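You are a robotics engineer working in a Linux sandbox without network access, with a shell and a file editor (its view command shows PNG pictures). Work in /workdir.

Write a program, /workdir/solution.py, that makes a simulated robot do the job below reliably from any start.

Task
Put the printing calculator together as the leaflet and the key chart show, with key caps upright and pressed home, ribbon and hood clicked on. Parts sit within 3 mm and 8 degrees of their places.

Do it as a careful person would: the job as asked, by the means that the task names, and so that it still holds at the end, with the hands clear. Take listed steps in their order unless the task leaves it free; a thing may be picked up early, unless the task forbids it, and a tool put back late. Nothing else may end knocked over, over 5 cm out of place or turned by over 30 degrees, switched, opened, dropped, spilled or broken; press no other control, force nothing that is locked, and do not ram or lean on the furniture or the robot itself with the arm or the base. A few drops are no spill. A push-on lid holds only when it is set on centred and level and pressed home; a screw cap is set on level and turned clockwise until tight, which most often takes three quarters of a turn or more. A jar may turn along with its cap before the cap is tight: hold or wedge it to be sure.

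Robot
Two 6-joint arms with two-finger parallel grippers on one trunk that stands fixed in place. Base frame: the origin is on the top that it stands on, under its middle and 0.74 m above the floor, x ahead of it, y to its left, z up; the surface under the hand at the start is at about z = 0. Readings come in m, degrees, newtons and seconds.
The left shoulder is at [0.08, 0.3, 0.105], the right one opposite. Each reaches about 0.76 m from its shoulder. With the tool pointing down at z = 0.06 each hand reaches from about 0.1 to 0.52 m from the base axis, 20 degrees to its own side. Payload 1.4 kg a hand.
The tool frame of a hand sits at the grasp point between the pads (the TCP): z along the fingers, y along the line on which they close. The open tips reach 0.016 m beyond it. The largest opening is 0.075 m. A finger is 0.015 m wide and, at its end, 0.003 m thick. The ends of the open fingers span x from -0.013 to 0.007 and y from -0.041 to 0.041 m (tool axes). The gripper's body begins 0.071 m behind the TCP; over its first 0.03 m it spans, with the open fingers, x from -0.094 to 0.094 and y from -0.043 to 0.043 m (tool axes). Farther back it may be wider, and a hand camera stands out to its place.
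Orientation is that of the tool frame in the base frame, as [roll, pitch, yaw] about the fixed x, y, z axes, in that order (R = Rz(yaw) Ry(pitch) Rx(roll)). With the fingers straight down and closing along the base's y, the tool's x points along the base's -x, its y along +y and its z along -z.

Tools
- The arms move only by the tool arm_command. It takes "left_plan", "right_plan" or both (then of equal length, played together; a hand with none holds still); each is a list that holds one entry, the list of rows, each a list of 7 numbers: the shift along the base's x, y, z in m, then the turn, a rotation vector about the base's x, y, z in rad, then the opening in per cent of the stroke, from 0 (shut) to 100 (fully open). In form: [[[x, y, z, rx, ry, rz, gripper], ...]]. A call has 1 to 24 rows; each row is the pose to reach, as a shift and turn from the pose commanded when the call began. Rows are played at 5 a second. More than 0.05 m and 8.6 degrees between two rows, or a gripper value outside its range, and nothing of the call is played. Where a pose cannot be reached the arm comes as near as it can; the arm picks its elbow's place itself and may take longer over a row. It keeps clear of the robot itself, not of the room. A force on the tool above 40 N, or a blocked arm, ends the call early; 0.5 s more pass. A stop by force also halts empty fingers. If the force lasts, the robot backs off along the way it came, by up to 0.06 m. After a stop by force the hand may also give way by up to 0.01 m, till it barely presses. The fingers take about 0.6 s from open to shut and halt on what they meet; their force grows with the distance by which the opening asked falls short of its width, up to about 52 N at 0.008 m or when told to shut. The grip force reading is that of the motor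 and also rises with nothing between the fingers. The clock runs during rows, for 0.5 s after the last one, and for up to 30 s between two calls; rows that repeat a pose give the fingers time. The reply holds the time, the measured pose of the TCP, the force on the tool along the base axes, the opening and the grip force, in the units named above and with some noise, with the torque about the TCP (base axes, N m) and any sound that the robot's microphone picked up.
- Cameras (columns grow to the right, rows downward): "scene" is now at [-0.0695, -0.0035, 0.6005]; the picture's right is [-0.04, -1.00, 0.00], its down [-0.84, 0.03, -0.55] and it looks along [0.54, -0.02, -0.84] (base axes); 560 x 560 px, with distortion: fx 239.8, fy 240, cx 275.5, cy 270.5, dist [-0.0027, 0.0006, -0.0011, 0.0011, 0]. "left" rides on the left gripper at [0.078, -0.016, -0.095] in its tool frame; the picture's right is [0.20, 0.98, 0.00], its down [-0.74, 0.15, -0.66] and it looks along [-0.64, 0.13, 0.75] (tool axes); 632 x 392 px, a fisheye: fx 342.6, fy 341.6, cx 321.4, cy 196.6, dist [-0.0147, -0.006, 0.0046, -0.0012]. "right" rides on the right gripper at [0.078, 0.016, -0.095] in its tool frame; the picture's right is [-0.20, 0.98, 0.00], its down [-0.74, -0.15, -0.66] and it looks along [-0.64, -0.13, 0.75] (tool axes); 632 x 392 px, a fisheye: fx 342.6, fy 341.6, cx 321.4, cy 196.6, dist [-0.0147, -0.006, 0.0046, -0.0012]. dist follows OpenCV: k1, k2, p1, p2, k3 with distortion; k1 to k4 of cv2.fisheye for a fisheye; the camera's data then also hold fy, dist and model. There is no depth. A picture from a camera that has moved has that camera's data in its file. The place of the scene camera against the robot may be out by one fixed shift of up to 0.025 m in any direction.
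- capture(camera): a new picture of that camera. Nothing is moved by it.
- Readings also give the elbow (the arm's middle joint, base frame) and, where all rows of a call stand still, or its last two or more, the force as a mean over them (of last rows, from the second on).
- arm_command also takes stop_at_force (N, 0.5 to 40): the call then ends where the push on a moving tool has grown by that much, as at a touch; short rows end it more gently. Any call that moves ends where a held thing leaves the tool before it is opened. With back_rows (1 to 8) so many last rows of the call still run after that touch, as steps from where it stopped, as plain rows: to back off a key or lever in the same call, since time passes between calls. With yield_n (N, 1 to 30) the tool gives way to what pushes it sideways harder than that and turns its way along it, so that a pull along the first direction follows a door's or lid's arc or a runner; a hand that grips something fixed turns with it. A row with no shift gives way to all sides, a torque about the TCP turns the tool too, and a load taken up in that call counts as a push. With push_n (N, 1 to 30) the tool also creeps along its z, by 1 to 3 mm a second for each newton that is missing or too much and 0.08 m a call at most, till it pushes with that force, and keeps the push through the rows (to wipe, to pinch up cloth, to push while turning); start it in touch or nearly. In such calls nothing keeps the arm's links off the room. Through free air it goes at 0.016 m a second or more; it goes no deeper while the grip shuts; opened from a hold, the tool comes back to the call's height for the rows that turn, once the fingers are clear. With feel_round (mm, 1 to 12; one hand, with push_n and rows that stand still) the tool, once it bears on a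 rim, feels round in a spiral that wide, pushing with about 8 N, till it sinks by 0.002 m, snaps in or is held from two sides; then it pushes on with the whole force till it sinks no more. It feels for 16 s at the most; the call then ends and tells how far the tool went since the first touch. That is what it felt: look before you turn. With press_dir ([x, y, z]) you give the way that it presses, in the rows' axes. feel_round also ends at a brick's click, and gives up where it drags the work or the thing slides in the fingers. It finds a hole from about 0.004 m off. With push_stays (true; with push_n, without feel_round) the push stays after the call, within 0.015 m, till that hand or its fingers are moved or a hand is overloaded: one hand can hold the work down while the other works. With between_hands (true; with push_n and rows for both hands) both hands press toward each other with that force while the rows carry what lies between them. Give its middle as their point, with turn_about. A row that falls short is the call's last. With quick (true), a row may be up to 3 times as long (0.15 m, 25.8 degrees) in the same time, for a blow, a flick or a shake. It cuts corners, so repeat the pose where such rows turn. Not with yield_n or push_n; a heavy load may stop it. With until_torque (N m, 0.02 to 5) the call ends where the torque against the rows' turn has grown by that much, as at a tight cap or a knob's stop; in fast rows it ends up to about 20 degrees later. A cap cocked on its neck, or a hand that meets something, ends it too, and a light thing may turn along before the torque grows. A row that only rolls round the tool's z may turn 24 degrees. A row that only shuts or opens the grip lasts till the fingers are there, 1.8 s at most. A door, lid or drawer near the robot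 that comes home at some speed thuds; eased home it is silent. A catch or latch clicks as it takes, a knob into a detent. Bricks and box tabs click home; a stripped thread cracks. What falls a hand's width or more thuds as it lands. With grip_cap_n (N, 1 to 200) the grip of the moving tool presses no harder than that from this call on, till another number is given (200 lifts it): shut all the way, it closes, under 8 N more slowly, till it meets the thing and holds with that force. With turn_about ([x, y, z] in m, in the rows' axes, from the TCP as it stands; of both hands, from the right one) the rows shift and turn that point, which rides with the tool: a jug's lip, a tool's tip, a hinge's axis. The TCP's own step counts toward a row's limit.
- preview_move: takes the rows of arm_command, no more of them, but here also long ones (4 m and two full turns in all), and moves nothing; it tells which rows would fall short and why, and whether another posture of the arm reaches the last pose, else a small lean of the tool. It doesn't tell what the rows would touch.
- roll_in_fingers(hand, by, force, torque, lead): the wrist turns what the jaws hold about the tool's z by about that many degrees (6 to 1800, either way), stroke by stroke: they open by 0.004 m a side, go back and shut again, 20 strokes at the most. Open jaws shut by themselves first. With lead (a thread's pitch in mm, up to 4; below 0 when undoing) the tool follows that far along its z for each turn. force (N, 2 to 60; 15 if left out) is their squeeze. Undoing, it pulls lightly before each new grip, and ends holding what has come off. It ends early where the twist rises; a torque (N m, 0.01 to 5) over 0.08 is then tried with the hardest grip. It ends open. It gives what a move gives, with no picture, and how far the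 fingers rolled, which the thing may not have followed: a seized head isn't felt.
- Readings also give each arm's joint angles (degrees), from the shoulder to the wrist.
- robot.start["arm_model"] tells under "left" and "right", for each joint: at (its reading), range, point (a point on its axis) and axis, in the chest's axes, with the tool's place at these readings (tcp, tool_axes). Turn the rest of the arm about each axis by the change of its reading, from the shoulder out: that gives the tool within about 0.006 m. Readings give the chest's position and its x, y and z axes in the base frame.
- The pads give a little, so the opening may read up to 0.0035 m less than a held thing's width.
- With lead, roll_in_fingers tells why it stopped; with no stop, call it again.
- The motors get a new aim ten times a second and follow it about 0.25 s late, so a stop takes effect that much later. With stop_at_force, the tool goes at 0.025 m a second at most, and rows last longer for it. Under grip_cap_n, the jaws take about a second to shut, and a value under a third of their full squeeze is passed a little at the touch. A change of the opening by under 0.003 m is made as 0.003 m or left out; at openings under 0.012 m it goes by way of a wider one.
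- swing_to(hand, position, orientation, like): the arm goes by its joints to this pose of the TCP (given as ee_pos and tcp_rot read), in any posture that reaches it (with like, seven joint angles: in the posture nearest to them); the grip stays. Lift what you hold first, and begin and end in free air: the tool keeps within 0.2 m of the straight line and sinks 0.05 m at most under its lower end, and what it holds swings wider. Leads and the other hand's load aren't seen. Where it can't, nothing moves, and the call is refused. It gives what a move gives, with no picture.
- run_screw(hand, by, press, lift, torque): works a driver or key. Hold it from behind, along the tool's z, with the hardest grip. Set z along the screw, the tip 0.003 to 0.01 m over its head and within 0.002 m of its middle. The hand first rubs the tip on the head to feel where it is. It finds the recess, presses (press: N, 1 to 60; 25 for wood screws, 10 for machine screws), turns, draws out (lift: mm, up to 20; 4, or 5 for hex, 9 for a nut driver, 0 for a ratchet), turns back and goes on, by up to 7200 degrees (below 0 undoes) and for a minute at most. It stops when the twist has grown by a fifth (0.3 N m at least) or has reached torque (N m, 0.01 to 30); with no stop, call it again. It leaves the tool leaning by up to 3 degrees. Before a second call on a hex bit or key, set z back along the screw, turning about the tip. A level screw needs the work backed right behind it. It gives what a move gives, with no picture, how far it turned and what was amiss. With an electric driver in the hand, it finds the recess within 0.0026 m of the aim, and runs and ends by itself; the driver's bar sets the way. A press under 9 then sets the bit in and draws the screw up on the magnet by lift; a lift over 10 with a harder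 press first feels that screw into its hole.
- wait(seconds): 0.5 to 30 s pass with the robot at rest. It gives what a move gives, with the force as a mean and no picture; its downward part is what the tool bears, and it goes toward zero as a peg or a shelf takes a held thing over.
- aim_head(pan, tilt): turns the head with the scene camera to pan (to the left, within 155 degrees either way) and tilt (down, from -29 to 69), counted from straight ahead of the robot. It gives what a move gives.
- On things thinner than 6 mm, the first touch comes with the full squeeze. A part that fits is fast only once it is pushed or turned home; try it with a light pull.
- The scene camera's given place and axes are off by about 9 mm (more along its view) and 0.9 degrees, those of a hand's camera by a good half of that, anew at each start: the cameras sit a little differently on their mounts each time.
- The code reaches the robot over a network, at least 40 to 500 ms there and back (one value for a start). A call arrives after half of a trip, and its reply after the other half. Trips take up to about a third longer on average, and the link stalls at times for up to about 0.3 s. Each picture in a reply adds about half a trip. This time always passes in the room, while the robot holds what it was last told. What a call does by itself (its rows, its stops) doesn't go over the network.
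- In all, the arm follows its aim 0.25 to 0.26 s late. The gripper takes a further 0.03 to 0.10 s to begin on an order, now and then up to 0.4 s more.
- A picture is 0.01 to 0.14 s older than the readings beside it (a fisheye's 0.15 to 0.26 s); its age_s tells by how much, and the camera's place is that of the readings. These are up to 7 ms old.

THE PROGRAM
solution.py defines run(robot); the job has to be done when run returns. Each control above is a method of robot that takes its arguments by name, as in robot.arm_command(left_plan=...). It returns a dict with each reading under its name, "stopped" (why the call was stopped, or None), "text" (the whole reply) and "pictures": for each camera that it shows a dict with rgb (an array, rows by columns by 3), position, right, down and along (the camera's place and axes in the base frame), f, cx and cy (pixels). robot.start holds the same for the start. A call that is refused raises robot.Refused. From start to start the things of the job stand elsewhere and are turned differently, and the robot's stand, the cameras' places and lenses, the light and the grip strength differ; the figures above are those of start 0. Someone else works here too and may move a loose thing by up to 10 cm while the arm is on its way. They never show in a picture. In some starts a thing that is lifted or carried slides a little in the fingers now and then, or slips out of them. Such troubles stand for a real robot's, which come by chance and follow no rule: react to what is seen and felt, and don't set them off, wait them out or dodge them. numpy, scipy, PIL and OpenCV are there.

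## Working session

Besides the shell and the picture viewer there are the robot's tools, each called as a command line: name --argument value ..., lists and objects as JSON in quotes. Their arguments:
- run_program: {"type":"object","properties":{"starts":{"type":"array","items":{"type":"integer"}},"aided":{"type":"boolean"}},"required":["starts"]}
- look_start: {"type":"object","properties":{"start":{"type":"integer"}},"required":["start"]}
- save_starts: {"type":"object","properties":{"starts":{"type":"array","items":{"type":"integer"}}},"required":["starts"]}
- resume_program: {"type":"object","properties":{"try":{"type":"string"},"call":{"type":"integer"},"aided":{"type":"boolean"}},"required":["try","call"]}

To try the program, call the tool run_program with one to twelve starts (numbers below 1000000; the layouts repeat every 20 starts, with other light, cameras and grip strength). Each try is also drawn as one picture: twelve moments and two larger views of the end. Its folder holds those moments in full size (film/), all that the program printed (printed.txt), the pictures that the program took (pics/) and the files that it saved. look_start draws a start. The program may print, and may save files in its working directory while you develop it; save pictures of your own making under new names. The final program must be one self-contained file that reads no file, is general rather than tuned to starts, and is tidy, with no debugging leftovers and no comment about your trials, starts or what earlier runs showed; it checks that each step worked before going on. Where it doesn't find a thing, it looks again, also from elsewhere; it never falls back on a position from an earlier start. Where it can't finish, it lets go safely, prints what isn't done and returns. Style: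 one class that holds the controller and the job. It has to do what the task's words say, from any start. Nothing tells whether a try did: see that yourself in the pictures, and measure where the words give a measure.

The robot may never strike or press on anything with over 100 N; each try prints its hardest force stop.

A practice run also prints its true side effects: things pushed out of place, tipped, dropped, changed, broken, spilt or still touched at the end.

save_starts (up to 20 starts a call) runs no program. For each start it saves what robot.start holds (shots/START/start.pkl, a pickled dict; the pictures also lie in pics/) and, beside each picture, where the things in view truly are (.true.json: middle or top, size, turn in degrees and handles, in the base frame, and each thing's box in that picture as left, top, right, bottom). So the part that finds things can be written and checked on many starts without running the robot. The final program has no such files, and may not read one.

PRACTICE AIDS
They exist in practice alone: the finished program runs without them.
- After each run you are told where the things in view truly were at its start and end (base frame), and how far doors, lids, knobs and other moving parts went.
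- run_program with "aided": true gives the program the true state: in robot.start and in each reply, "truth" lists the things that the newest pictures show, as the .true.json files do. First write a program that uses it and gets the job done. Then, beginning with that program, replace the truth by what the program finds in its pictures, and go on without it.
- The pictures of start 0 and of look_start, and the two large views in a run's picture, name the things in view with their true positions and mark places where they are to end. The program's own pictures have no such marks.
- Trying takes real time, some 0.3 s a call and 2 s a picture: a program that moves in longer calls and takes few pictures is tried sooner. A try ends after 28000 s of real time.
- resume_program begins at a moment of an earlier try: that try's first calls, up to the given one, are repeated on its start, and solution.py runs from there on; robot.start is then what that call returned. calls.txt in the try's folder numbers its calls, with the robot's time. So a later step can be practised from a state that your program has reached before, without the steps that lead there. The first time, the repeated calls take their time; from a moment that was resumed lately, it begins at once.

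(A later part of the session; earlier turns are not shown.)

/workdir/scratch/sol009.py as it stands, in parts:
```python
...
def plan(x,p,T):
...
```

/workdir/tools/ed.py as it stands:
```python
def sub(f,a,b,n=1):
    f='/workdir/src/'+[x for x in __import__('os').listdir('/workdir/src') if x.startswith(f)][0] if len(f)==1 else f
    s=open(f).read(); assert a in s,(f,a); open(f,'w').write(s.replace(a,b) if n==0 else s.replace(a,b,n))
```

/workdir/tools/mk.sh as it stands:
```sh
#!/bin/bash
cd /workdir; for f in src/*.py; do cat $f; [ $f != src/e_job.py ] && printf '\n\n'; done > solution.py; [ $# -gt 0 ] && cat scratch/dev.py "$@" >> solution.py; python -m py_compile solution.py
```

```bash
cd /workdir && cat src/b_vision.py src/c_shapes.py
```

```text
# ---------------------------------------------------------------- cameras

GAMMA = 1.8


def view_of(picture):
    axes = np.transpose([picture['right'], picture['down'], picture['along']])
    rgb = picture['rgb'].astype(np.float32)
    return Record(rgb=cv2.GaussianBlur(rgb, (0, 0), 0.6),
                  light=cv2.GaussianBlur(255 * (rgb / 255) ** GAMMA, (0, 0), 0.6),
                  focal=np.array([picture['f'], picture.get('fy', picture['f'])]),
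                  centre=np.array([picture['cx'], picture['cy']]),
                  dist=np.array(picture.get('dist', [0.0] * 4)),
                  fisheye=picture.get('model') == 'fisheye',
                  read=pose(Rotation.from_matrix(axes).as_matrix(), np.array(picture['position']) * 1000))


def distortion(view, t):
    k, t2 = view.dist, t * t
    return 1 + t2 * (k[0] + t2 * (k[1] + (t2 * (k[2] + t2 * k[3]) if view.fisheye else 0)))


def project(view, points):
    r = np.hypot(points[..., 0], points[..., 1]) + 1e-9
    t = np.arctan2(r, points[..., 2]) if view.fisheye else r / np.maximum(points[..., 2], 1e-3)
    return points[..., :2] * (t * distortion(view, t) / r)[..., None] * view.focal + view.centre


def rays(view, pixels):
    m = (pixels - view.centre) / view.focal
    t = d = norm(m, axis=-1) + 1e-9
    for _ in range(4):
        t = d / distortion(view, t)
    t = t if view.fisheye else np.arctan(t)
    return np.concatenate([m * (np.sin(t) / d)[..., None], np.cos(t)[..., None]], -1)


def inside(view, pixels, margin=4):
    return ((pixels > margin) & (pixels < np.array(view.rgb.shape[1::-1]) - 1 - margin)).all(-1)


def sample(image, pixels, kind=cv2.INTER_LINEAR):
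    pixels = pixels.astype(np.float32)
    return cv2.remap(image, pixels[..., 0], pixels[..., 1], kind, borderMode=cv2.BORDER_REPLICATE)


def camera_mount(s):
    """Where a hand's camera is meant to sit in the tool frame; s is 1 on the left and -1 on the right."""
    axes = np.transpose([[0.2029 * s, 0.9792, 0], [-0.7384, 0.153 * s, -0.6568], [-0.6431, 0.1333 * s, 0.7541]])
    return pose(Rotation.from_matrix(axes).as_matrix(), (78, -16.2 * s, -95.2))


# ---------------------------------------------------------------- edge models

def solid(corners, colour, shade=0.5, spacing=3.0):
    """A convex body with points along its edges; shade is the brightness of its sides against its top."""
    corners = np.array(corners, float)
    hull = ConvexHull(corners)
    planes, face = np.unique(np.round(hull.equations, 4) + 0.0, axis=0, return_inverse=True)
    points, along = [], []
    for i, (triangle, neighbours) in enumerate(zip(hull.simplices, hull.neighbors)):
        for k in range(3):
            if spacing and neighbours[k] > i and face[neighbours[k]] != face[i]:
                a, b = corners[np.delete(triangle, k)]
                count = round(norm(b - a) / spacing)
                points += [a + (b - a) * (j + 1) / (count + 1) for j in range(count)]
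                along += [unit(b - a)] * count
    centre = corners.mean(0)
    return Record(corners=corners, planes=planes, centre=centre, radius=norm(corners - centre, axis=1).max(),
                  tones=np.outer(shade + (1 - shade) * np.clip(planes[:, 2], 0, 1), colour),
                  points=np.reshape(points, (-1, 3)), along=np.reshape(along, (-1, 3)))


def model_of(solids, backdrop=None, shadowed=False):
    """Bodies that move as one; the top of a shadowed model may look darker than its sides."""
    return Record(solids=solids, backdrop=backdrop, shadowed=shadowed,
                  points=np.vstack([s.points for s in solids]), along=np.vstack([s.along for s in solids]))


def cast(scene, directions):
    """Depth, tone and index of what the rays meet first; a scene lists (model, pose in the camera)."""
    count = len(directions)
    depth, tone, which = np.full(count, np.inf), np.full((count, 3), np.nan), np.full(count, -1)
    for index, (model, T) in enumerate(scene):
        eye, local = inv(T)[:3, 3], directions @ T[:3, :3]
        for body in model.solids:
            c = body.centre - eye
            i = np.flatnonzero(c @ c - (local @ c) ** 2 < body.radius ** 2)
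            if not len(i):
                continue
            slope = local[i] @ body.planes[:, :3].T + 1e-12
            t = -(body.planes[:, :3] @ eye + body.planes[:, 3]) / slope
            entries = np.where(slope < 0, t, -np.inf)
            entry = entries.max(1)
            hit = (entry > 0) & (entry < np.where(slope > 0, t, np.inf).min(1)) & (entry < depth[i])
            depth[i[hit]], tone[i[hit]], which[i[hit]] = entry[hit], body.tones[entries.argmax(1)[hit]], index
    return depth, tone, which


def visible_edges(view, model, T, others=()):
    """The edge points that should show plainly: model point, pixel, normal and expected change of colour."""
    scene = [(model, T), *others]
    points = apply(T, model.points)
    i = np.flatnonzero(inside(view, project(view, points)) & (points[:, 2] > 10))
    i = i[cast(scene, unit(points[i]))[0] > norm(points[i], axis=1) - 0.7]
    distance, pixels = norm(points[i], axis=1), project(view, points[i])
    tangent = (project(view, points[i] + 0.1 * model.along[i] @ T[:3, :3].T) - pixels) / 0.1
    normal = unit(tangent)[:, ::-1] * [1, -1]
    across = pixels[:, None] + normal[:, None] * np.array([[-2.4], [-0.4], [0.4], [2.4]])
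    depth, tone, which = cast(scene, rays(view, across).reshape(-1, 3))
    depth, tone, which = depth.reshape(-1, 4), tone.reshape(-1, 4, 3), which.reshape(-1, 4)
    if model.backdrop is not None:
        tone[which < 0] = model.backdrop
    unknown = np.isnan(tone[:, 1:3, 0]).any(1)
    tone = np.nan_to_num(tone, nan=-100)
    change = tone[:, 2] - tone[:, 1]
    size = norm(change, axis=1)
    crease = (which[:, 1:3] == 0).all(1) & (norm(unit(tone[:, 1]) - unit(tone[:, 2]), axis=1) < 0.01)
    alone = norm(tone[:, 0] - tone[:, 1], axis=1) + norm(tone[:, 3] - tone[:, 2], axis=1) < 0.6 * size
    strong = unknown | (size > norm(tone[:, 2] + tone[:, 1], axis=1) / 8)
    sideways = norm(tangent, axis=1) * distance > 0.3 * view.focal[0]
    covered = ((which > 0) & (depth < distance[:, None] - 1)).any(1)
    keep = alone & strong & sideways & ~covered
    return Record(points=model.points[i[keep]], pixels=pixels[keep], normal=normal[keep],
                  change=(unit(change) * ~(unknown | crease & model.shadowed)[:, None])[keep])


def edge_peaks(view, edges, reach):
    """Offsets and contrasts of the three strongest picture edges across each model edge."""
    offsets = spread(reach + 1.5, 0.5)
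    line = edges.pixels[:, None] + edges.normal[:, None] * offsets[:, None]
    side = 1.2 * edges.normal[:, None, ::-1] * [1, -1]
    profile = sum(sample(view.light, line + k * side, cv2.INTER_CUBIC) for k in (-1, 0, 1)) / 3
    slope = profile[:, 4:] - profile[:, :-4]
    level = np.maximum((profile[:, 4:] + profile[:, :-4]).mean(2) / 510, 0.004) ** (1 / GAMMA)
    response = np.where(edges.change.any(1)[:, None], (slope * edges.change[:, None]).sum(2), norm(slope, axis=2))
    contrast = response / (np.sqrt(3) * GAMMA * level ** (GAMMA - 1) * (255 * level + 14))
    a, b, c = response[:, :-2], response[:, 1:-1], response[:, 2:]
    contrast = np.where((b > a) & (b >= c) & (contrast[:, 1:-1] > 0.11), contrast[:, 1:-1], 0)
    at = offsets[3:-3] + np.clip(0.25 * (a - c) / np.minimum(a - 2 * b + c, -1e-6), -0.5, 0.5)
    best = np.argsort(-contrast, axis=1)[:, :3]
    return np.take_along_axis(at, best, 1), np.take_along_axis(contrast, best, 1)


def fit(view, model, T, others=(), slack=(20, 20, 20, 0.1, 0.1, 0.1), reaches=(8, 3), prior=None):
    """Refines a model's pose in the camera; slack is how far it may lie off the prior, in its own axes."""
    prior = T if prior is None else prior
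    stiffness = np.diag(1 / np.square(slack)) if np.ndim(slack) == 1 else np.linalg.inv(slack)
    for reach in reaches:
        edges = visible_edges(view, model, T, others)
        if len(edges.points) < 6:
            return Record(pose=T, share=0.0, count=0, information=stiffness)
        at, contrast = edge_peaks(view, edges, reach)
        rows = np.arange(len(at))
        for scale in np.geomspace(0.7 * reach, 0.7, 7):
            points = apply(T, edges.points)
            pixels = project(view, points)
            pull = np.transpose([((project(view, points + 0.01 * axis) - pixels) * edges.normal).sum(1) / 0.01
                                 for axis in T[:3, :3].T])
            J = np.hstack([pull, np.cross(edges.points, pull)])
            error = at - ((pixels - edges.pixels) * edges.normal).sum(1)[:, None]
            weight = 2 * np.minimum(contrast, 0.5) / (1 + (error / scale) ** 2) ** 2
            best = weight.argmax(1)
            error, weight = error[rows, best], weight[rows, best]
            information = J.T @ (J * weight[:, None])
            T = T @ twist(np.linalg.solve(information + stiffness,
                                          J.T @ (weight * error) - stiffness @ untwist(inv(prior) @ T)))
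    good = (np.abs(error) < 1) & (weight > 0)
    return Record(pose=T, share=good.mean(), count=good.sum(), information=information)


def search(view, model, T, candidates, others=(), count=3, blur=2.0):
    """Of many poses near T, those that bring the model's edges best onto the picture's."""
    edges = visible_edges(view, model, T, others)
    if len(edges.points) < 6:
        return [T]
    few = slice(None, None, len(edges.points) // 200 + 1)
    grey = np.log(cv2.GaussianBlur(view.rgb.mean(2), (0, 0), blur) + 14)
    slope = np.dstack(np.gradient(grey)[::-1])
    pixels = project(view, edges.points[few] @ candidates[:, :3, :3].transpose(0, 2, 1) + candidates[:, None, :3, 3])
    across, sign = (sample(slope, pixels) * edges.normal[few]).sum(2), np.sign(edges.change[few].sum(1))
    score = np.clip(np.where(sign == 0, np.abs(across) / 2, across * sign), -0.1 / blur, 0.2 / blur).mean(1)
    found = []
    for _ in range(count):
        best = score.argmax()
        found.append(candidates[best])
        score[np.abs(pixels[:, ::5] - pixels[best, ::5]).mean((1, 2)) < 2 * blur] = -np.inf
    return found


def best_of(fits):
    return max(fits, key=lambda f: f.share)


# ---------------------------------------------------------------- the things

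TRAY_FLOOR = 4.0
DECK = 50.0
BOARD_FOOT = 134.0
KEY_CHART = (('7', '8', '9', '-'), ('4', '5', '6', '+'), ('1', '2', '3', 'T'), (None, '0', None, None))
KEY_COLUMNS = (52.0, 21.0, -10.0, -50.0)
KEY_ROWS = ((-12.0, 44.0), (-43.0, 38.0), (-74.0, 32.0), (-105.0, 26.0))
KEY_COLOURS = {'-': (205, 45, 45), '+': (45, 95, 205), 'T': (50, 170, 90)}
STEM_PLATE, STEM_TOP = 6.45, 14.0
PAD = np.array([0.8, 0.0, 8.1])  # in the tool frame: the middle of where the finger tips hold a thing
WIDEST = 75.0

WHITE, CREAM, BLACK, STEEL = (225, 225, 225), (230, 225, 190), (30, 32, 38), (150, 152, 155)
INKY = (150, 55, 60)
CASE, KEYPAD, FINGER, GROUND = (125, 145, 160), (48, 50, 60), (22, 24, 24), (125, 115, 95)


UNDERLINE = (1.0, -3, -4.7, 3, -4.7)
SOCKET = [(3.2, -1.7, -1.7, 1.7, -1.7, 1.7, 1.7, -1.7, 1.7, -1.7, -1.7, 1.7, 1.7)]
PRINTS = {
    '0': [(1.3, 0, 4.6, 1.8, 3.7, 2.6, 1.4, 2.6, -1.4, 1.8, -3.7, 0, -4.6, -1.8, -3.7, -2.6, -1.4, -2.6, 1.4,
           -1.8, 3.7, 0, 4.6)],
    '1': [(1.3, -2.4, 3, 0.2, 4.5, 0.2, -4.5), (1.1, -2.6, -4.6, 2.8, -4.6)],
    '2': [(1.3, -2.5, 2.7, -1.7, 4.1, 0, 4.6, 1.8, 4, 2.4, 2.3, 1.5, 0.3, -1.6, -2.4, -2.7, -4.5, 2.7, -4.5)],
    '3': [(1.3, -2.5, 2.8, -1.6, 4.2, 0, 4.6, 1.8, 4, 2.4, 2.4, 1.5, 0.7, -0.6, 0.1, 1.7, -0.5, 2.7, -2.2, 2, -4,
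           0, -4.6, -1.8, -4.1, -2.7, -2.6)],
    '4': [(1.2, 1.6, -4.6, 1.6, 4.5, -3, -2.2, 3.1, -2.2)],
    '5': [(1.3, 2.3, 4.5, -2, 4.5, -2.3, 0.1, 0.3, 1.2, 2.1, 0.3, 2.7, -1.7, 2, -3.8, 0, -4.6, -1.8, -4.1, -2.6, -2.9)],
    '6': [(1.1, 1.9, 3.9, 0.2, 4.9, -1.4, 4, -2.1, 1.2, -1.6, -1.6, 0.1, -2.6, 1.6, -2, 2.2, -0.2, 1.6, 1.5, 0.2, 2.1,
           -2, 0.8), UNDERLINE],
    '7': [(1.3, -2.7, 4.5, 2.7, 4.5, 0.9, 1.3, -0.3, -1.7, -0.7, -4.6)],
    '8': [(1.1, 0, 1.3, -1.9, 2.4, -1.7, 4.2, 0, 4.9, 1.7, 4.2, 1.9, 2.4, 0, 1.3, -2.1, 0.2, -1.9, -1.9, 0, -2.6,
           1.9, -1.9, 2.1, 0.2, 0, 1.3), UNDERLINE],
    '9': [(1.1, -1.9, -1.6, -0.2, -2.6, 1.4, -1.7, 2.1, 1.1, 1.6, 3.9, -0.1, 4.9, -1.6, 4.3, -2.2, 2.5, -1.6, 0.8,
           -0.2, 0.2, 2, 1.5), UNDERLINE],
    '-': [(2.2, -3.7, 0, 3.7, 0)],
    '+': [(2.2, -3.7, 0, 3.7, 0), (2.2, 0, -3.7, 0, 3.7)],
    'T': [(2, -3.8, 4.3, 3.8, 4.3), (2.4, 0, 4, 0, -4.2)],
    'ribbon': [(1.2, -6, 2.5, -6, -2.5), (1.2, -3.5, -2.5, -3.5, 2.5, 0.2, -2.5, 0.2, 2.5), (1.2, 2.8, 2.5, 2.8, -2.5),
               (1.2, 6.2, 2.5, 3.2, 0, 6.4, -2.5)],
    'hood': [(3.7, -30, 0, 30, 0)],
}


def block(xs, ys, zs):
    return [(x, y, z) for x in xs for y in ys for z in zs]


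def square(x, y, half, *levels):
    return block((x - half, x + half), (y - half, y + half), levels)


def calculator_model():
    solids = [solid(block((4.65, 127.8), (-81.45, 81.45), (0, DECK)), CASE),
              solid(block((-123.7, -120.3), (-76.3, 76.3), (0, 19.7)), CASE),
              solid(block((51.15, 58.8), (-29.8, 29.8), (DECK, DECK + 8.8)), (110, 110, 112)),
              solid(square(35, 0, 2.9, DECK, DECK + 6.3), STEEL, spacing=1.5)]
    cheek = ((-123.7, 0), (-123.7, 26.1), (4.65, 48.4), (4.65, 0))
    rail = ((-2.85, 0), (2.85, 0), (-2.85, 5.1), (2.85, 5.1), (-0.5, 7.5), (0.5, 7.5))
    prong = ((10.9, 23.5), (4.7, 23.5), (4.7, 32), (8.4, 38.8), (10.9, 38.8))
    for s in (1, -1):
        fork = (s * 30.7, s * 34.4)
        solids += [solid([(x, s * y, z) for x, z in cheek for y in (76.3, 81.45)], CASE),
                   solid([(x, s * 53.45 + y, DECK + z) for x in (16.8, 61.1) for y, z in rail], BLACK, 0.8),
                   solid(block((96.1, 117.9), fork, (DECK, DECK + 23.5)), STEEL, 0.75)]
        solids += [solid([(107 + t * x, y, DECK + z) for x, z in prong for y in fork], STEEL, 0.75) for t in (1, -1)]
    for (x, z), keys in zip(KEY_ROWS, KEY_CHART):
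        solids.append(solid(block((x - 15.5, x + 16.65), (-76.3, 76.3), (0, z)), KEYPAD, 0.3))
        for y, key in zip(KEY_COLUMNS, keys):
            if key:
                peg = square(x, y, 2.76, z + STEM_PLATE, z + 12.6) + square(x, y, 1.9, z + STEM_TOP)
                solids += [solid(square(x, y, 5.4, z, z + STEM_PLATE), STEEL, 0.2, 2.1), solid(peg, STEEL, 0.6, 2)]
    return model_of(solids)


def finger_rings(opening, side):
    """Cross-sections of a finger in the tool frame, from its tip to its root."""
    rings = ((13.1, -5.4, 7.0, -0.2, 2.75), (-13.6, -28.6, 6.85, 0.65, 7.5),
             (-50.8, -62.8, 6.7, 3.3, 23.1), (-62.0, -62.8, 6.7, 3.3, 23.1))
    return [block((x0, x1), (side * (opening / 2 + y0), side * (opening / 2 + y1)), (z,))
            for z, x0, x1, y0, y1 in rings]


def hand_model(opening):
    solids = [solid(block((-90, 12), (-65, 65), (-100, -62)), FINGER, 1, 0)]
    for side in (1, -1):
        rings = finger_rings(opening, side)
        solids += [solid(a + b, FINGER, 1) for a, b in zip(rings, rings[1:])]
    return model_of(solids, backdrop=(120, 120, 120))


def cylinder(radius, half, sides):
    angles = np.linspace(0, 2 * np.pi, sides, endpoint=False)
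    return [(radius * np.cos(a), y, radius * np.sin(a)) for a in angles for y in (-half, half)]


def room_model():
    """What the hand has to stay off: the table, and the boards that lean behind the calculator."""
    board = [(x, y, z) for x, z in ((BOARD_FOOT, 0), (BOARD_FOOT + 230, 400), (900, 0)) for y in (-900, 900)]
    floor = block((-900, 900), (-900, 900), (-50, 0))
    return model_of([solid(corners, GROUND, spacing=0) for corners in (board, floor)])


@lru_cache(maxsize=None)
def hand_points(*openings):
    """Points under the gripper's body, and on the fingers at these openings, in the tool frame."""
    body = [grid(spread(94, 11.75), spread(60, 15), [-71]), grid(spread(48, 12) - 40, spread(60, 15), [-62])]
    return np.vstack(body + [hand_model(min(opening, WIDEST)).points for opening in openings])


def clearance(points, scene):
    """How far, up to 15 mm, the points stay from the bodies of a scene, which lists (model, pose)."""
    least = 15.0
    for model, T in scene:
        local = apply(inv(T), points)
        for body in model.solids:
            near = local[((local - body.centre) ** 2).sum(1) < (body.radius + least) ** 2]
            least = (near @ body.planes[:, :3].T + body.planes[:, 3]).max(1).min(initial=least)
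    return least


def box(size, colour):
    half = np.array(size) / 2 - 0.2
    return solid(block(*zip(-half, half)), colour, 0.55, min(size) / 8.5)


def spool(y):
    return solid([(x, y + z, 7.3) for x, _, z in cylinder(7.2, 1, 16)[::2]] + [(0, y, 7.4)], KEY_COLOURS['-'], 1, 2)


def part_of(name, size, colour, foot, symmetry, solids=None, **handling):
    """A part's own frame lies at its middle, turned as it is to sit on the calculator.

    tips: how far above its underside the fingers end; hover: a height over its seat at which it touches nothing;
    entry: the height at which it stands when it misses its mount; gate: a height at which it has passed between
    guides on its way down; press: the force that clicks it on; squeeze: the grip's force.
    """
    half = np.array(size) / 2
    return Record(name=name, half=half, colour=colour, kind=(size, colour), symmetry=symmetry, marks=PRINTS.get(name),
                  model=model_of(solids or [box(size, colour)], shadowed=True), turn=np.eye(4),
                  seat=shifted(*foot) @ shifted(z=half[2]), fitted=False, dropped=False, last_seen=None, tried=[],
                  **{'gate': None, 'rolls': False, 'squeeze': 200, **handling})


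def parts_in_order():
    ribbon = [box((22, 56, 15), KEYPAD), spool(17), spool(-17)]
    roll = [solid(cylinder(24, 28, 36), WHITE, 0.8, 4), solid(cylinder(4, 40, 12), BLACK, 0.8, 2)]
    parts = [part_of('ribbon', (22, 56, 15), INKY, (35, 0, DECK), 360, ribbon,
                     label=(5, 8), tips=6, hover=17, entry=6.3, press=24),
             part_of('hood', (52, 120, 24), CREAM, (39, 0, DECK), 180,
                     label=(8, 42), tips=10, hover=23, entry=7.5, press=24),
             part_of('roll', (48, 56, 48), WHITE, (107, 0, DECK + 3.8), 180, roll,
                     tips=17, hover=41, entry=10, gate=26, press=0, squeeze=30, rolls=True)]
    for (x, z), keys in zip(KEY_ROWS, KEY_CHART):
        parts += [part_of(key, (17, 50 if key == '0' else 17, 13), KEY_COLOURS.get(key, WHITE), (x, y, z + 7),
                          {'+': 90, '-': 180, '0': 180}.get(key, 360),
                          label=(6.5, 6), tips=3, hover=13, entry=6, press=14)
                  for y, key in zip(KEY_COLUMNS, keys) if key]
    return parts


def postures(part):
    """Stand-ins for a part that has tumbled: its bare shape, flat and on its side; turn is the part's own frame."""
    shapes = []
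    for turn in (np.eye(4), turned(y=90)):
        half, colour = np.abs(turn[:3, :3]) @ part.half, part.model.solids[0].tones.max(0)
        bare = dict(half=half, turn=turn, colour=colour, model=model_of([box(2 * half, colour)], shadowed=True))
        shapes.append(Record(**{**vars(part), **({} if part.rolls else bare), 'marks': None}))
    return shapes[:1] if part.rolls else shapes


def grasps_on(shape, leans, tips):
    """Ways to take a shape: the tool in its frame, the width between the pads, and how awkward each is."""
    yaws, tilts = ((90, -90), (0, 12, 24)) if shape.rolls else ((0, 90, -90, 180), (0,))
    for yaw, lean, tilt, tip in grid(yaws, leans, tilts, tips):
        height = 5 * np.cos(np.radians(lean)) + 6.2 * np.sin(np.radians(abs(lean))) + tip - shape.half[2]
        width = 2 * shape.half[0 if yaw % 180 else 1]
        if width < WIDEST - 15:
            grasp = turned(y=-tilt) @ shifted(z=height) @ downward(yaw, lean) @ shifted(*-PAD)
            yield grasp, width, 0.15 * (abs(lean) + tilt) + 0.03 * abs(yaw) + tip - tips[0]


def work_left(shape, T):
    """A score for what is still to be done about a part after its stand-in is let go at T, just above a tray."""
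    T = T @ shape.turn
    upward = T[2, :3] / np.abs(shape.half @ shape.turn[:3, :3])
    if shape.rolls:
        upward = np.array([0, T[2, 1], 0.3])
    _, second, first = np.argsort(np.abs(upward))
    unsure = 12 * abs(upward[second] / upward[first])
    if first == 2 and upward[2] > 0:
        return unsure + 0.1 * abs((heading(T) + shape.symmetry / 2) % shape.symmetry - shape.symmetry / 2)
    on_end = first == 1 and shape.half[1] > 20
    return unsure + (120 if on_end else 80 if first == 2 else 40 + 15 * abs(T[0, 2]))
```

```bash
cd /workdir && cat tools/st.py tools/nt.sh tools/lg.py scratch/dev.py; ls runs | tail -20
```

```text
"""st.py RUN: one line per start: tries per part, and anything unusual"""
import sys,glob,re
for f in sorted(glob.glob(f'/workdir/runs/{sys.argv[1]}_*/notes.txt')):
    out=[];odd=[];n=0;plan=''
    for l in open(f):
        w=l.split()
        if '== plan' in l: plan=(re.findall(r"'(\w)\w+', array\(\[ *(-?\d+)[. ]*, *(\d+)",l) or [('-','','')])[0]; n=0
        if ' mode ' in l or ' off ' in l and False: n+=1; mode=w[-1][0]
        if ' sits ' in l: out.append(f"{w[2]}{'' if w[3]=='True' else '!'}:{plan[0]}{plan[2]}"+(f"{mode}{n}" if n else ''))
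        if '!!' in l or 'pop' in l or 'thud' in l or 'FRAME' in l and int(w[0])>20 or 'Error' in l or ' # ' in l and 'snap' not in l: odd.append(l.strip()[:260])
    print(f.split('/')[-2],' '.join(out)); [print('     ',o) for o in odd[:12]]
#!/bin/bash
# nt.sh run from to
awk -v a=$2 -v b=$3 '$1>=a && $1<=b' /workdir/runs/$1/notes.txt | grep -v ' mode \|scan' | sed 's/  */ /g; s/\[ /[/g' | cut -c1-165
import sys,pickle,glob,functools; sys.path.insert(0,'/workdir'); sys.path.insert(0,'/workdir/tools')
from solution import *; from mont import mont
@functools.lru_cache(None)
def load(run):
    d=pickle.load(open(glob.glob(f'/workdir/runs/{run}/log.pkl')[0],'rb')); d['by']={e[0]:e for e in d['log']}; d['run']=run; return d
def runs(pat): return [p.split('/')[-2] for p in sorted(glob.glob(f'/workdir/runs/{pat}/log.pkl'),key=lambda p:(p.split('/')[-2][:3],int(p.split('start')[-1].split('/')[0])))]
def raw(d,n): return list(d['by'][n][3]['pictures'].values())[0]
def restore(d,m):
    v=view_of(raw(d,m['n'])); vars(v).update({k:x for k,x in m.items()}); v.hiding=[(hand_model(m['opening']),m['eye'])]; return v
def bright(rgb): return np.ascontiguousarray((255*(np.clip(rgb[:,:,::-1],0,255)/255.)**.75).astype('u1'))
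def truth(d,n):
    """true poses (calculator frame) from an aided reply"""
    t0={x['name'].split()[0]:x for x in d['start']['truth']}; o=np.array(t0['ribbon']['centre'][:2])*1000+[10,285]
    return {NAMES[t['name'].split()[0]]:shifted(*(np.array(t['centre'][:2])*1000-o),np.mean(t['foot_top_z'])*1000)@turned(z=t['yaw']+90) for t in (d['by'][n][3]['truth'] if n else d['start']['truth']) if t['name'].split()[0] in NAMES and 'tray' not in t['name']}
def label(im,s): cv2.putText(im,s,(4,14),0,0.5,(0,255,255),1); return im


# ================= development only
import pickle, time, traceback
np.set_printoptions(suppress=True,linewidth=220,precision=2)
K=np.repeat([1,57.3],3)
def show(T): return f'{T[:3,3]} {Rotation.from_matrix(T[:3,:3]).as_euler("xyz",degrees=True)}'
NAMES=dict(zero='0',one='1',two='2',three='3',four='4',five='5',six='6',seven='7',eight='8',nine='9',plus='+',minus='-',total='T',printer='hood',paper='roll',ribbon='ribbon')
class Spy:
    def __init__(s,robot):
        s.robot=robot; s.start=robot.start; s.Refused=robot.Refused; s.log=[]; s.n=0; s.views=[]; s.note=lambda *a:0
    def __getattr__(s,name):
        f=getattr(s.robot,name)
        def call(**k):
            s.n+=1; r=f(**k); s.log.append((s.n,name,k,r))
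            extra=[l for l in r['text'].split('\n') if not l.startswith(('left_','right_','chest','head','clock','left joints','right joints','truth','stops so far'))] if name=='arm_command' else []
            if r['stopped'] or extra: s.note('   #',name,str(r['stopped'])[:150],str(extra)[:300])
            return r
        return call
_locate,_sightings_in,_fit=locate,sightings_in,fit
def locate(view,part,guess,*a):
    r=_locate(view,part,guess,*a); view.located=r; view.name=part.name; view.guess=guess; return r
def sightings_in(view,*a):
    r=_sightings_in(view,*a); view.fresh=[Record(**{**vars(s),'shape':s.shape.name}) for s in r]; return r
def fit(view,model,*a,**k):
    r=_fit(view,model,*a,**k)
    if len(model.solids)>20 and r.share>=getattr(view,'found',r).share: view.found=r
    return r
def spied(robot,body):
    spy=Spy(robot); job=CalculatorAssembly(spy); look=job.look; t0=time.process_time()
    def seen(arm):
        v=look(arm); v.n=spy.n; v.hand=arm.hand; v.eye=arm.eye; v.opening=job.opening(arm); v.kin=v.frame; v.held=arm.held and arm.held.part.name; v.fitted=[p.name for p in job.parts if p.fitted]; v.by=traceback.extract_stack()[-2].name; v.world=job.world
        spy.views.append(v)
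        if len(spy.views)>3: spy.views[-4]=slim(spy.views[-4])
        return v
    slim=lambda v:v if isinstance(v,dict) else {k:x for k,x in vars(v).items() if k not in('rgb','light','hiding')}
    job.look=seen; job.spy=spy
    try: body(job)
    finally:
        print('calls',spy.n,'pictures',len(spy.views),'cpu',round(time.process_time()-t0),'clock',job.readings['clock'])
        pickle.dump(dict(start=spy.start,log=spy.log,views=[slim(v) for v in spy.views],world=job.world),open('log.pkl','wb'))
014_start3
015_start0
015_start14
015_start2
015_start3
015_start4
015_start5
016_start2
017_start14
017_start2
017_start3
017_start4
017_start6
017_start7
017_start8
017_start9
018_start0
018_start11
018_start4
018_start6
```

```bash
cd /workdir && cat > tools/st.py <<'E'
"""st.py RUN: one line per start: tries per part, and anything unusual"""
import sys,glob,re
for f in sorted(glob.glob(f'/workdir/runs/{sys.argv[1]}_*/notes.txt'),key=lambda p:int(p.split('start')[-1].split('/')[0])):
    out=[];odd=[];n=0;plan=''
    for l in open(f):
        w=l.split()
        if '== plan' in l: plan=w[4]; n=0
        if ' mode ' in l: n+=1
        if ' sits ' in l: out.append(f"{w[2]}{'' if w[3]=='True' else '!'}:{plan[0]}{plan.split('/')[-1]}"+(f"c{n}" if n else ''))
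        if '!!' in l or '== move' in l or 'TWEAK' in l or 'pop' in l or 'thud' in l or 'FRAME' in l and int(w[0])>20 or 'Error' in l or ' # ' in l and 'snap' not in l: odd.append(re.sub(' +',' ',l.strip())[:200])
    print(f.split('/')[-2],' '.join(out)); [print('     ',o) for o in odd[:int(sys.argv[2]) if len(sys.argv)>2 else 12]]
E
cat tools/ed.py; tools/mk.sh scratch/e7.py
```

```text
def sub(f,a,b,n=1):
    f='/workdir/src/'+[x for x in __import__('os').listdir('/workdir/src') if x.startswith(f)][0] if len(f)==1 else f
    s=open(f).read(); assert a in s,(f,a); open(f,'w').write(s.replace(a,b) if n==0 else s.replace(a,b,n))
```

run_program --starts '[2,3,7,9]' --aided true

```text
start 2: the program ran to its end; ended at 1050 s after 457 calls; force stops 0; side effects: none; picture: runs/019_start2/film.png
truly, at the start (base frame, m): paper roll middle [0.29, -0.185, 0.028], turned -90.0 degrees; zero key cap middle [0.178, 0.229, 0.011], turned -100.0 degrees; one key cap middle [0.296, 0.225, 0.011], turned -93.0 degrees; two key cap middle [0.205, -0.17, 0.011], turned 6.0 degrees; three key cap middle [0.354, 0.163, 0.011], turned -96.0 degrees; four key cap middle [0.236, 0.227, 0.011], turned -179.0 degrees; five key cap middle [0.357, 0.283, 0.011], turned -99.0 degrees; six key cap middle [0.205, -0.29, 0.011], turned -90.0 degrees; seven key cap middle [0.294, 0.165, 0.011], turned 5.0 degrees; eight key cap middle [0.205, -0.23, 0.011], turned -93.0 degrees; nine key cap middle [0.297, 0.285, 0.011], turned -178.0 degrees; total key cap middle [0.234, 0.167, 0.011], turned -98.0 degrees; plus key cap middle [0.355, 0.223, 0.011], turned -91.0 degrees; minus key cap middle [0.237, 0.287, 0.011], turned 6.0 degrees; ribbon cassette middle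 [0.29, -0.285, 0.012], turned -90.0 degrees; printer hood middle [0.373, -0.23, 0.016], turned -90.0 degrees
truly, at the end (base frame, m): paper roll middle [0.408, 0.0, 0.078], turned -90.0 degrees; zero key cap middle [0.195, 0.021, 0.04], turned -89.0 degrees; one key cap middle [0.226, 0.052, 0.046], turned -91.0 degrees; two key cap middle [0.226, 0.021, 0.046], turned -90.0 degrees; three key cap middle [0.226, -0.01, 0.046], turned -90.0 degrees; four key cap middle [0.257, 0.052, 0.052], turned -90.0 degrees; five key cap middle [0.257, 0.021, 0.052], turned -90.0 degrees; six key cap middle [0.257, -0.01, 0.052], turned -90.0 degrees; seven key cap middle [0.288, 0.052, 0.058], turned -90.0 degrees; eight key cap middle [0.288, 0.021, 0.058], turned -90.0 degrees; nine key cap middle [0.288, -0.01, 0.058], turned -89.0 degrees; total key cap middle [0.226, -0.05, 0.046], turned -90.0 degrees; plus key cap middle [0.257, -0.05, 0.052], turned -90.0 degrees; minus key cap middle [0.288, -0.05, 0.058], turned -90.0 degrees; printer hood middle [0.339, 0.0, 0.062], turned -90.0 degrees; hood tray middle [0.29, -0.23, 0.006], turned -90.0 degrees
trying again: 2 does not go onto its mount
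fitted ribbon hood roll 7 8 9 - 4 5 6 + 1 2 3 T 0
calls 457 pictures 138 cpu 130 clock 1049.9

start 3: the program ran to its end; ended at 816 s after 407 calls; force stops 0; side effects: none; picture: runs/019_start3/film.png
truly, at the start (base frame, m): paper roll middle [0.34, -0.085, 0.028], turned -90.0 degrees; zero key cap middle [0.224, 0.333, 0.011], turned -98.0 degrees; one key cap middle [0.342, 0.334, 0.011], turned -91.0 degrees; two key cap middle [0.255, -0.07, 0.011], turned 6.0 degrees; three key cap middle [0.402, 0.274, 0.011], turned -94.0 degrees; four key cap middle [0.282, 0.333, 0.011], turned -177.0 degrees; five key cap middle [0.401, 0.394, 0.011], turned -97.0 degrees; six key cap middle [0.255, -0.19, 0.011], turned -90.0 degrees; seven key cap middle [0.342, 0.274, 0.011], turned 7.0 degrees; eight key cap middle [0.255, -0.13, 0.011], turned -93.0 degrees; nine key cap middle [0.341, 0.394, 0.011], turned -176.0 degrees; total key cap middle [0.282, 0.273, 0.011], turned -96.0 degrees; plus key cap middle [0.402, 0.334, 0.011], turned -89.0 degrees; minus key cap middle [0.281, 0.393, 0.011], turned 8.0 degrees; ribbon cassette middle [0.34, -0.185, 0.012], turned -90.0 degrees; printer hood middle [0.423, -0.13, 0.016], turned -90.0 degrees
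truly, at the end (base frame, m): paper roll middle [0.456, 0.099, 0.078], turned -90.0 degrees; zero key cap middle [0.245, 0.121, 0.04], turned -90.0 degrees; one key cap middle [0.276, 0.152, 0.046], turned -90.0 degrees; two key cap middle [0.276, 0.121, 0.046], turned -90.0 degrees; three key cap middle [0.276, 0.09, 0.046], turned -90.0 degrees; four key cap middle [0.307, 0.152, 0.052], turned -90.0 degrees; five key cap middle [0.307, 0.121, 0.052], turned -89.0 degrees; six key cap middle [0.307, 0.09, 0.052], turned -89.0 degrees; seven key cap middle [0.338, 0.152, 0.058], turned -91.0 degrees; eight key cap middle [0.338, 0.121, 0.058], turned -91.0 degrees; nine key cap middle [0.338, 0.09, 0.058], turned -90.0 degrees; total key cap middle [0.276, 0.05, 0.046], turned -89.0 degrees; plus key cap middle [0.307, 0.05, 0.052], turned -90.0 degrees; minus key cap middle [0.338, 0.05, 0.058], turned -90.0 degrees; printer hood middle [0.389, 0.1, 0.062], turned -90.0 degrees; key tray middle [0.322, 0.333, 0.006], turned -90.0 degrees
fitted ribbon hood roll 7 8 9 - 4 5 6 + 1 2 3 T 0
calls 407 pictures 125 cpu 132 clock 816.3

start 7: the program ran to its end; ended at 778 s after 397 calls; force stops 0; side effects: none; picture: runs/019_start7/film.png
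truly, at the start (base frame, m): paper roll middle [0.29, -0.185, 0.028], turned -90.0 degrees; zero key cap middle [0.178, 0.256, 0.011], turned -102.0 degrees; one key cap middle [0.296, 0.248, 0.011], turned -95.0 degrees; two key cap middle [0.205, -0.17, 0.011], turned 6.0 degrees; three key cap middle [0.351, 0.184, 0.011], turned -98.0 degrees; four key cap middle [0.236, 0.252, 0.011], turned 179.0 degrees; five key cap middle [0.36, 0.303, 0.011], turned -101.0 degrees; six key cap middle [0.205, -0.29, 0.011], turned -90.0 degrees; seven key cap middle [0.292, 0.188, 0.011], turned 3.0 degrees; eight key cap middle [0.205, -0.23, 0.011], turned -93.0 degrees; nine key cap middle [0.3, 0.308, 0.011], turned 180.0 degrees; total key cap middle [0.232, 0.192, 0.011], turned -100.0 degrees; plus key cap middle [0.356, 0.243, 0.011], turned -93.0 degrees; minus key cap middle [0.24, 0.312, 0.011], turned 4.0 degrees; ribbon cassette middle [0.29, -0.285, 0.012], turned -90.0 degrees; printer hood middle [0.373, -0.23, 0.016], turned -90.0 degrees
truly, at the end (base frame, m): paper roll middle [0.407, -0.002, 0.078], turned -90.0 degrees; zero key cap middle [0.195, 0.021, 0.04], turned -91.0 degrees; one key cap middle [0.226, 0.052, 0.046], turned -91.0 degrees; two key cap middle [0.226, 0.021, 0.046], turned -90.0 degrees; three key cap middle [0.226, -0.01, 0.046], turned -90.0 degrees; four key cap middle [0.257, 0.052, 0.052], turned -90.0 degrees; five key cap middle [0.257, 0.021, 0.052], turned -90.0 degrees; six key cap middle [0.257, -0.01, 0.052], turned -90.0 degrees; seven key cap middle [0.288, 0.052, 0.058], turned -90.0 degrees; eight key cap middle [0.288, 0.021, 0.058], turned -90.0 degrees; nine key cap middle [0.288, -0.01, 0.058], turned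 -90.0 degrees; total key cap middle [0.226, -0.05, 0.046], turned -90.0 degrees; plus key cap middle [0.257, -0.05, 0.052], turned -90.0 degrees; minus key cap middle [0.288, -0.05, 0.058], turned -90.0 degrees; printer hood middle [0.339, 0.0, 0.062], turned -90.0 degrees; key tray middle [0.276, 0.249, 0.006], turned -94.0 degrees
fitted ribbon hood roll 7 8 9 - 4 5 6 + 1 2 3 T 0
calls 397 pictures 118 cpu 146 clock 778.4

start 9: the program ran to its end; ended at 1025 s after 470 calls; force stops 0; side effects: none; picture: runs/019_start9/film.png
truly, at the start (base frame, m): paper roll middle [0.34, -0.085, 0.028], turned -90.0 degrees; zero key cap middle [0.227, 0.347, 0.011], turned -98.0 degrees; one key cap middle [0.345, 0.347, 0.011], turned -91.0 degrees; two key cap middle [0.255, -0.07, 0.011], turned 6.0 degrees; three key cap middle [0.405, 0.288, 0.011], turned -94.0 degrees; four key cap middle [0.285, 0.347, 0.011], turned -177.0 degrees; five key cap middle [0.405, 0.408, 0.011], turned -97.0 degrees; six key cap middle [0.255, -0.19, 0.011], turned -90.0 degrees; seven key cap middle [0.345, 0.287, 0.011], turned 7.0 degrees; eight key cap middle [0.255, -0.13, 0.011], turned -93.0 degrees; nine key cap middle [0.345, 0.407, 0.011], turned -176.0 degrees; total key cap middle [0.285, 0.287, 0.011], turned -96.0 degrees; plus key cap middle [0.405, 0.348, 0.011], turned -89.0 degrees; minus key cap middle [0.285, 0.407, 0.011], turned 8.0 degrees; ribbon cassette middle [0.34, -0.185, 0.012], turned -90.0 degrees; printer hood middle [0.423, -0.13, 0.016], turned -90.0 degrees
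truly, at the end (base frame, m): paper roll middle [0.457, 0.1, 0.078], turned -91.0 degrees; zero key cap middle [0.245, 0.121, 0.04], turned -91.0 degrees; one key cap middle [0.276, 0.152, 0.046], turned -90.0 degrees; two key cap middle [0.276, 0.121, 0.046], turned -90.0 degrees; three key cap middle [0.276, 0.09, 0.046], turned -90.0 degrees; four key cap middle [0.307, 0.152, 0.052], turned -90.0 degrees; five key cap middle [0.307, 0.121, 0.052], turned -90.0 degrees; six key cap middle [0.307, 0.09, 0.052], turned -90.0 degrees; seven key cap middle [0.338, 0.152, 0.058], turned -90.0 degrees; eight key cap middle [0.338, 0.121, 0.058], turned -90.0 degrees; nine key cap middle [0.338, 0.09, 0.058], turned -90.0 degrees; total key cap middle [0.276, 0.05, 0.046], turned -90.0 degrees; plus key cap middle [0.307, 0.05, 0.052], turned -90.0 degrees; minus key cap middle [0.338, 0.05, 0.058], turned -90.0 degrees; printer hood middle [0.389, 0.1, 0.062], turned -90.0 degrees; key tray middle [0.325, 0.347, 0.006], turned -90.0 degrees
trying again: 0 does not go onto its mount
fitted ribbon hood roll 7 8 9 - 4 5 6 + 1 2 3 T 0
calls 470 pictures 138 cpu 140 clock 1025.4
```

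```bash
cd /workdir && python tools/st.py 019; grep -n '== plan 2\|!!' runs/019_start2/notes.txt | cut -c1-200; grep -n '== plan 0\|!!' runs/019_start9/notes.txt | cut -c1-200
```

```text
019_start2 ribbon:r10c3 hood:r10c1 roll:r10c2 7:l0c1 8:r10c1 9:l10c1 -:l10c1 4:l10c1 5:l10c1 6:r0c1 +:l10c1 1:l10c1 2:r0c1 3:l10c1 T:l10c1 0:l10c1
      364 !! set_on 2 does not go onto its mount
019_start3 ribbon:r30c1 hood:r30c1 roll:l10c1 7:l0c1 8:r30c6 9:l10c2 -:l10c1 4:l10c2 5:l10c2 6:r20c2 +:l10c1 1:l10c1 2:r20c3 3:l10c1 T:l10c1 0:l0c3
019_start7 ribbon:r10c1 hood:r10c1 roll:r20c3 7:l0c1 8:r10c1 9:l10c1 -:l10c1 4:l10c1 5:l10c1 6:r0c1 +:l10c1 1:l10c2 2:r10c1 3:l10c1 T:l10c1 0:l0c1
019_start9 ribbon:r30c1 hood:r30c1 roll:l10c1 7:l0c1 8:r30c1 9:l10c1 -:l10c2 4:l10c2 5:l10c1 6:r20c2 +:l10c1 1:l10c1 2:r20c1 3:l10c1 T:l10c1 0!:l0c2 0:l0c2
      427 !! set_on 0 does not go onto its mount
      463 FRAME [ 2.7 -1.73 -3.79] [-3.16 0.21 -0.59]
140:309 == plan 2 r-0/10 spare 24 merit 38 [ -94.63 -171.47    9.95] [ 0.    0.   95.61]
182:364 !! set_on 2 does not go onto its mount
185:374 == plan 2 r-0/0 spare 24 merit 36 [ -93.38 -170.54   10.02] [ 0.    0.   94.41]
173:368 == plan 0 l-0/0 spare 24 merit 36 [-122.05  248.15   11.07] [ 0.    0.   -7.38]
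217:427 !! set_on 0 does not go onto its mount
220:441 == plan 0 l-90/0 spare 24 merit 36 [-122.25  248.91   10.13] [ 0.    0.   -7.68]
```

```bash
cd /workdir && tools/nt.sh 019_start2 309 392; echo; tools/nt.sh 019_start9 368 470
```

```text
309 == plan 2 r-0/10 spare 24 merit 38 [-94.63 -171.47 9.95] [0. 0. 95.61]
316 picked q 0.65 0.90 [1.29 -1.24 0.11] 16.3
318 off [4.38 -0.1 28.36 -0.05 0.18 0.25] inhand [0.35 0.07 -1.8 0.2 ] q 0.76 0.89 reg 0.65 451 F [0.3, 0.0, 0.2]
320 off [-1.97 -1.19 12.11 -0.38 -0.27 -0.28] inhand [0.28 -0.06 -1.85 0.36] q 0.68 0.87 reg 0.65 451 F [0.8, 1.1, -0.5]
322 off [-0.58 0.37 15.71 0.31 -0.07 -0.05] inhand [0.34 -0.04 -1.86 0.04] q 0.65 0.89 reg 0.64 446 F [-0.2, 1.0, 0.3]
324 off [0.61 -0.05 0.28 -0.37 0.66 -0.17] inhand [0.07 -0.02 -1.86 1.05] q 0.69 0.88 reg 0.65 439 F [-0.4, 1.0, 3.5]
326 pressed False
328 off [0.62 -0.26 0.31 0.27 0.24 0.16] inhand [-0.01 -0.2 -1.91 1.23] q 0.63 0.89 reg 0.64 429 F [-0.3, 1.4, 4.8]
330 pressed False
332 off [0.57 -0.12 0.28 -0.05 -0.59 -0.13] inhand [0.06 -0.14 -1.9 0.98] q 0.67 0.89 reg 0.64 430 F [1.0, 0.9, 4.1]
334 pressed False
336 off [-2.56 1.93 5.08 0.49 -0.31 0.37] inhand [0.28 -0.05 -1.84 0.28] q 0.69 0.89 reg 0.64 433 F [-1.4, 0.6, 6.5]
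336 felt [-3.44 2.09 6. ]
338 off [0.99 -0.7 6.85 0.33 1.06 -0.04] inhand [0.69 0.07 -2.89 1.33] q 0.67 0.89 reg 0.63 430 F [-0.5, 1.4, 6.2]
338 felt [1.81 -0.86 6. ]
340 off [0.67 -0.18 0.23 -0.57 1.97 -0.11] inhand [-0.35 -0.18 -1.85 3.28] q 0.86 0.83 reg 0.64 428 F [0.4, 0.5, 4.8]
342 pressed False
344 off [0.53 -0.14 0.23 0.29 -0.22 -0.31] inhand [-0.28 -0.23 -1.86 2.86] q 0.78 0.86 reg 0.64 440 F [0.1, 0.9, 4.7]
346 pressed False
348 off [0.52 -0.2 0.39 0.05 -0.19 -0.26] inhand [-0.24 -0.2 -1.84 2.78] q 0.76 0.87 reg 0.65 449 F [-0.1, 0.9, 3.6]
350 pressed False
352 off [0.59 -0.22 0.29 0.26 0.2 0.26] inhand [-0.29 -0.3 -1.86 2.97] q 0.78 0.86 reg 0.65 444 F [0.1, 0.6, 3.9]
354 pressed False
356 off [0.56 -0.16 0.26 0.03 -0.22 -0.16] inhand [-0.21 -0.25 -1.86 2.6 ] q 0.74 0.88 reg 0.67 455 F [0.5, -0.1, 4.3]
358 pressed False
360 off [0.63 -0.16 0.24 -0.54 0.36 -0.11] inhand [-0.33 -0.2 -1.87 3.04] q 0.85 0.85 reg 0.64 435 F [0.9, 0.8, 3.5]
362 pressed False
364 off [-1.94 0.23 4.45 0.56 -1.11 0.26] inhand [0. -0.2 -1.87 1.67] q 0.74 0.88 reg 0.65 451 F [0.5, 0.0, 5.4]
364 felt [-3.55 0.53 6. ]
364 !! set_on 2 does not go onto its mount
369 set down [-94.1 -170.19 9.94]
374 == plan 2 r-0/0 spare 24 merit 36 [-93.38 -170.54 10.02] [0. 0. 94.41]
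381 picked q 0.68 0.87 [0.58 1.05 0.09] 16.2
383 off [3.05 -2.19 28.1 0.81 -2.75 -0.36] inhand [0.13 -0.09 0.51 -2.12] q 0.93 0.83 reg 0.65 422 F [-1.0, -0.6, -0.2]
385 off [-2.04 2.65 14.2 -0.72 0.72 0.22] inhand [0.17 -0.14 0.68 -1.51] q 1.00 0.84 reg 0.67 418 F [0.1, 0.1, 1.1]
387 off [0.09 -1.15 11.96 -0.27 0.15 0. ] inhand [0.16 -0.07 0.69 -1.45] q 0.93 0.83 reg 0.67 411 F [0.8, 0.5, -0.1]
389 off [0.4 0.11 -0.12 0.28 -0.13 0.08] inhand [0.13 -0.15 0.66 -1.44] q 0.96 0.85 reg 0.65 415 F [1.5, 0.1, 3.8]
390 # arm_command None ['heard: snap']
390 pressed True

368 == plan 0 l-0/0 spare 24 merit 36 [-122.05 248.15 11.07] [0. 0. -7.38]
375 picked q 0.78 0.88 [0.35 -0.67 0.08] 49.1
377 off [1.62 -0.49 26.48 0.96 -2.11 0.27] inhand [-0.03 -0.01 -1.03 -1.49] q 0.99 0.87 reg 0.62 348 F [0.8, -0.4, 0.5]
379 off [0.24 0.8 12.83 0.49 -0.63 0.2 ] inhand [-0.04 0.03 -1.04 -1.44] q 1.00 0.88 reg 0.56 267 F [0.5, 0.5, 0.5]
381 off [0.43 0.06 1.33 -0.75 0.12 -0.34] inhand [-0.08 0.05 -0.99 -1.42] q 1.00 0.88 reg 0.54 230 F [0.3, 0.0, 4.9]
383 pressed False
385 off [0.27 -0.38 0.48 -0.09 0.19 -0.02] inhand [-0.07 0.05 -0.99 -1.4 ] q 0.99 0.88 reg 0.54 230 F [0.2, -0.3, 4.8]
387 pressed False
389 off [0.53 0.17 0.56 -0.38 -0.05 -0.28] inhand [-0.07 0.06 -0.99 -1.46] q 1.00 0.88 reg 0.56 238 F [0.8, -0.5, 5.1]
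391 pressed False
393 off [0.42 0.25 0.38 0.06 0.1 0.07] inhand [-0.08 0.04 -0.98 -1.44] q 1.00 0.88 reg 0.53 228 F [0.1, -0.7, 4.7]
395 pressed False
397 off [0.4 0.05 -0.11 -0.34 -0.06 -0.08] inhand [-0.07 0.01 -0.98 -1.49] q 0.99 0.86 reg 0.54 228 F [1.6, -1.1, 5.4]
399 pressed False
401 off [0.43 -0.06 -0. -0.19 -0.09 0.34] inhand [-0.07 0.02 -0.98 -1.51] q 1.00 0.86 reg 0.56 239 F [0.7, -0.7, 4.4]
403 pressed False
405 off [0.34 -0.16 0.04 0.1 0.09 -0.03] inhand [-0.08 0.02 -0.98 -1.44] q 1.00 0.87 reg 0.55 229 F [1.0, -0.2, 5.3]
407 pressed False
409 off [-1.15 0.34 5.16 0.2 0. 0.06] inhand [-0.05 -0.01 -1.01 -1.48] q 0.99 0.86 reg 0.52 225 F [2.3, -0.1, 8.6]
409 felt [-1.69 0.24 6. ]
411 off [-0.01 0.11 0.68 -0.49 -0.44 -0.11] inhand [0.36 0.01 -1.61 -1.85] q 0.99 0.86 reg 0.54 229 F [1.2, -1.3, 6.8]
413 pressed False
415 off [-0.03 0.03 0.75 0.14 -0.15 -0.03] inhand [0.34 0.02 -1.6 -1.76] q 0.99 0.87 reg 0.55 230 F [0.2, 0.5, 5.7]
417 pressed False
419 off [-0.04 -0.23 1.06 0.27 0.07 -0.16] inhand [0.33 0.03 -1.59 -1.72] q 1.00 0.87 reg 0.55 230 F [-0.4, -1.3, 5.2]
421 pressed False
423 off [-1.68 -0.44 5.89 -0.14 -0.13 0.18] inhand [0.35 0.01 -1.6 -1.78] q 0.99 0.87 reg 0.53 229 F [-0.7, 0.9, 8.2]
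423 felt [-1.75 -0.45 6. ]
425 off [0.38 -0.02 1.41 0.3 -0.13 -0.03] inhand [0.26 0.06 -1.46 -1.8 ] q 0.99 0.87 reg 0.53 230 F [-0.8, 0.7, 3.8]
427 pressed False
427 !! set_on 0 does not go onto its mount
432 set down [-122.96 248.6 10.44]
441 == plan 0 l-90/0 spare 24 merit 36 [-122.25 248.91 10.13] [0. 0. -7.68]
448 picked q 0.78 0.87 [-1.37 -0.11 -0.34] 16.3
450 off [3.2 -0.67 22.98 -1.55 -1.42 0.11] inhand [-1.19 0.43 -0.12 -1.32] q 0.86 0.89 reg 0.64 273 F [-1.1, 1.1, 0.1]
452 off [-2.76 0.8 15.97 0.34 0.19 0.34] inhand [-1.18 0.43 -0.19 -1.49] q 0.77 0.89 reg 0.64 261 F [-0.6, -0.8, 0.2]
454 off [1.15 0.04 13.79 0.08 -0.06 -0.04] inhand [-1.19 0.44 -0.17 -1.4 ] q 0.80 0.89 reg 0.61 246 F [0.0, 0.3, -0.1]
456 off [0.01 0.28 3.78 -0.36 -0.72 0.17] inhand [-1.21 0.47 -0.15 -1.18] q 0.89 0.89 reg 0.61 224 F [1.2, -0.6, 10.4]
456 felt [-0.27 1.76 6. ]
458 off [0.07 -0.76 1.58 -0.27 -0.99 0.2 ] inhand [-0.07 -0.02 -2.65 -1.78] q 0.76 0.85 reg 0.57 205 F [0.7, -1.5, 4.3]
459 # arm_command None ['heard: snap']
459 pressed True
463 FRAME [2.7 -1.73 -3.79] [-3.16 0.21 -0.59]
463 sits 0 False [-2.35 -1.96 1.95 1.15 -0.37 -0.3 ] q 1.00 0.89 reg 0.53 247
469 sits 0 True [0.2 -0.03 -0.71 0.14 -2.23 -1.01] q 1.00 0.86 reg 0.49 310
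```

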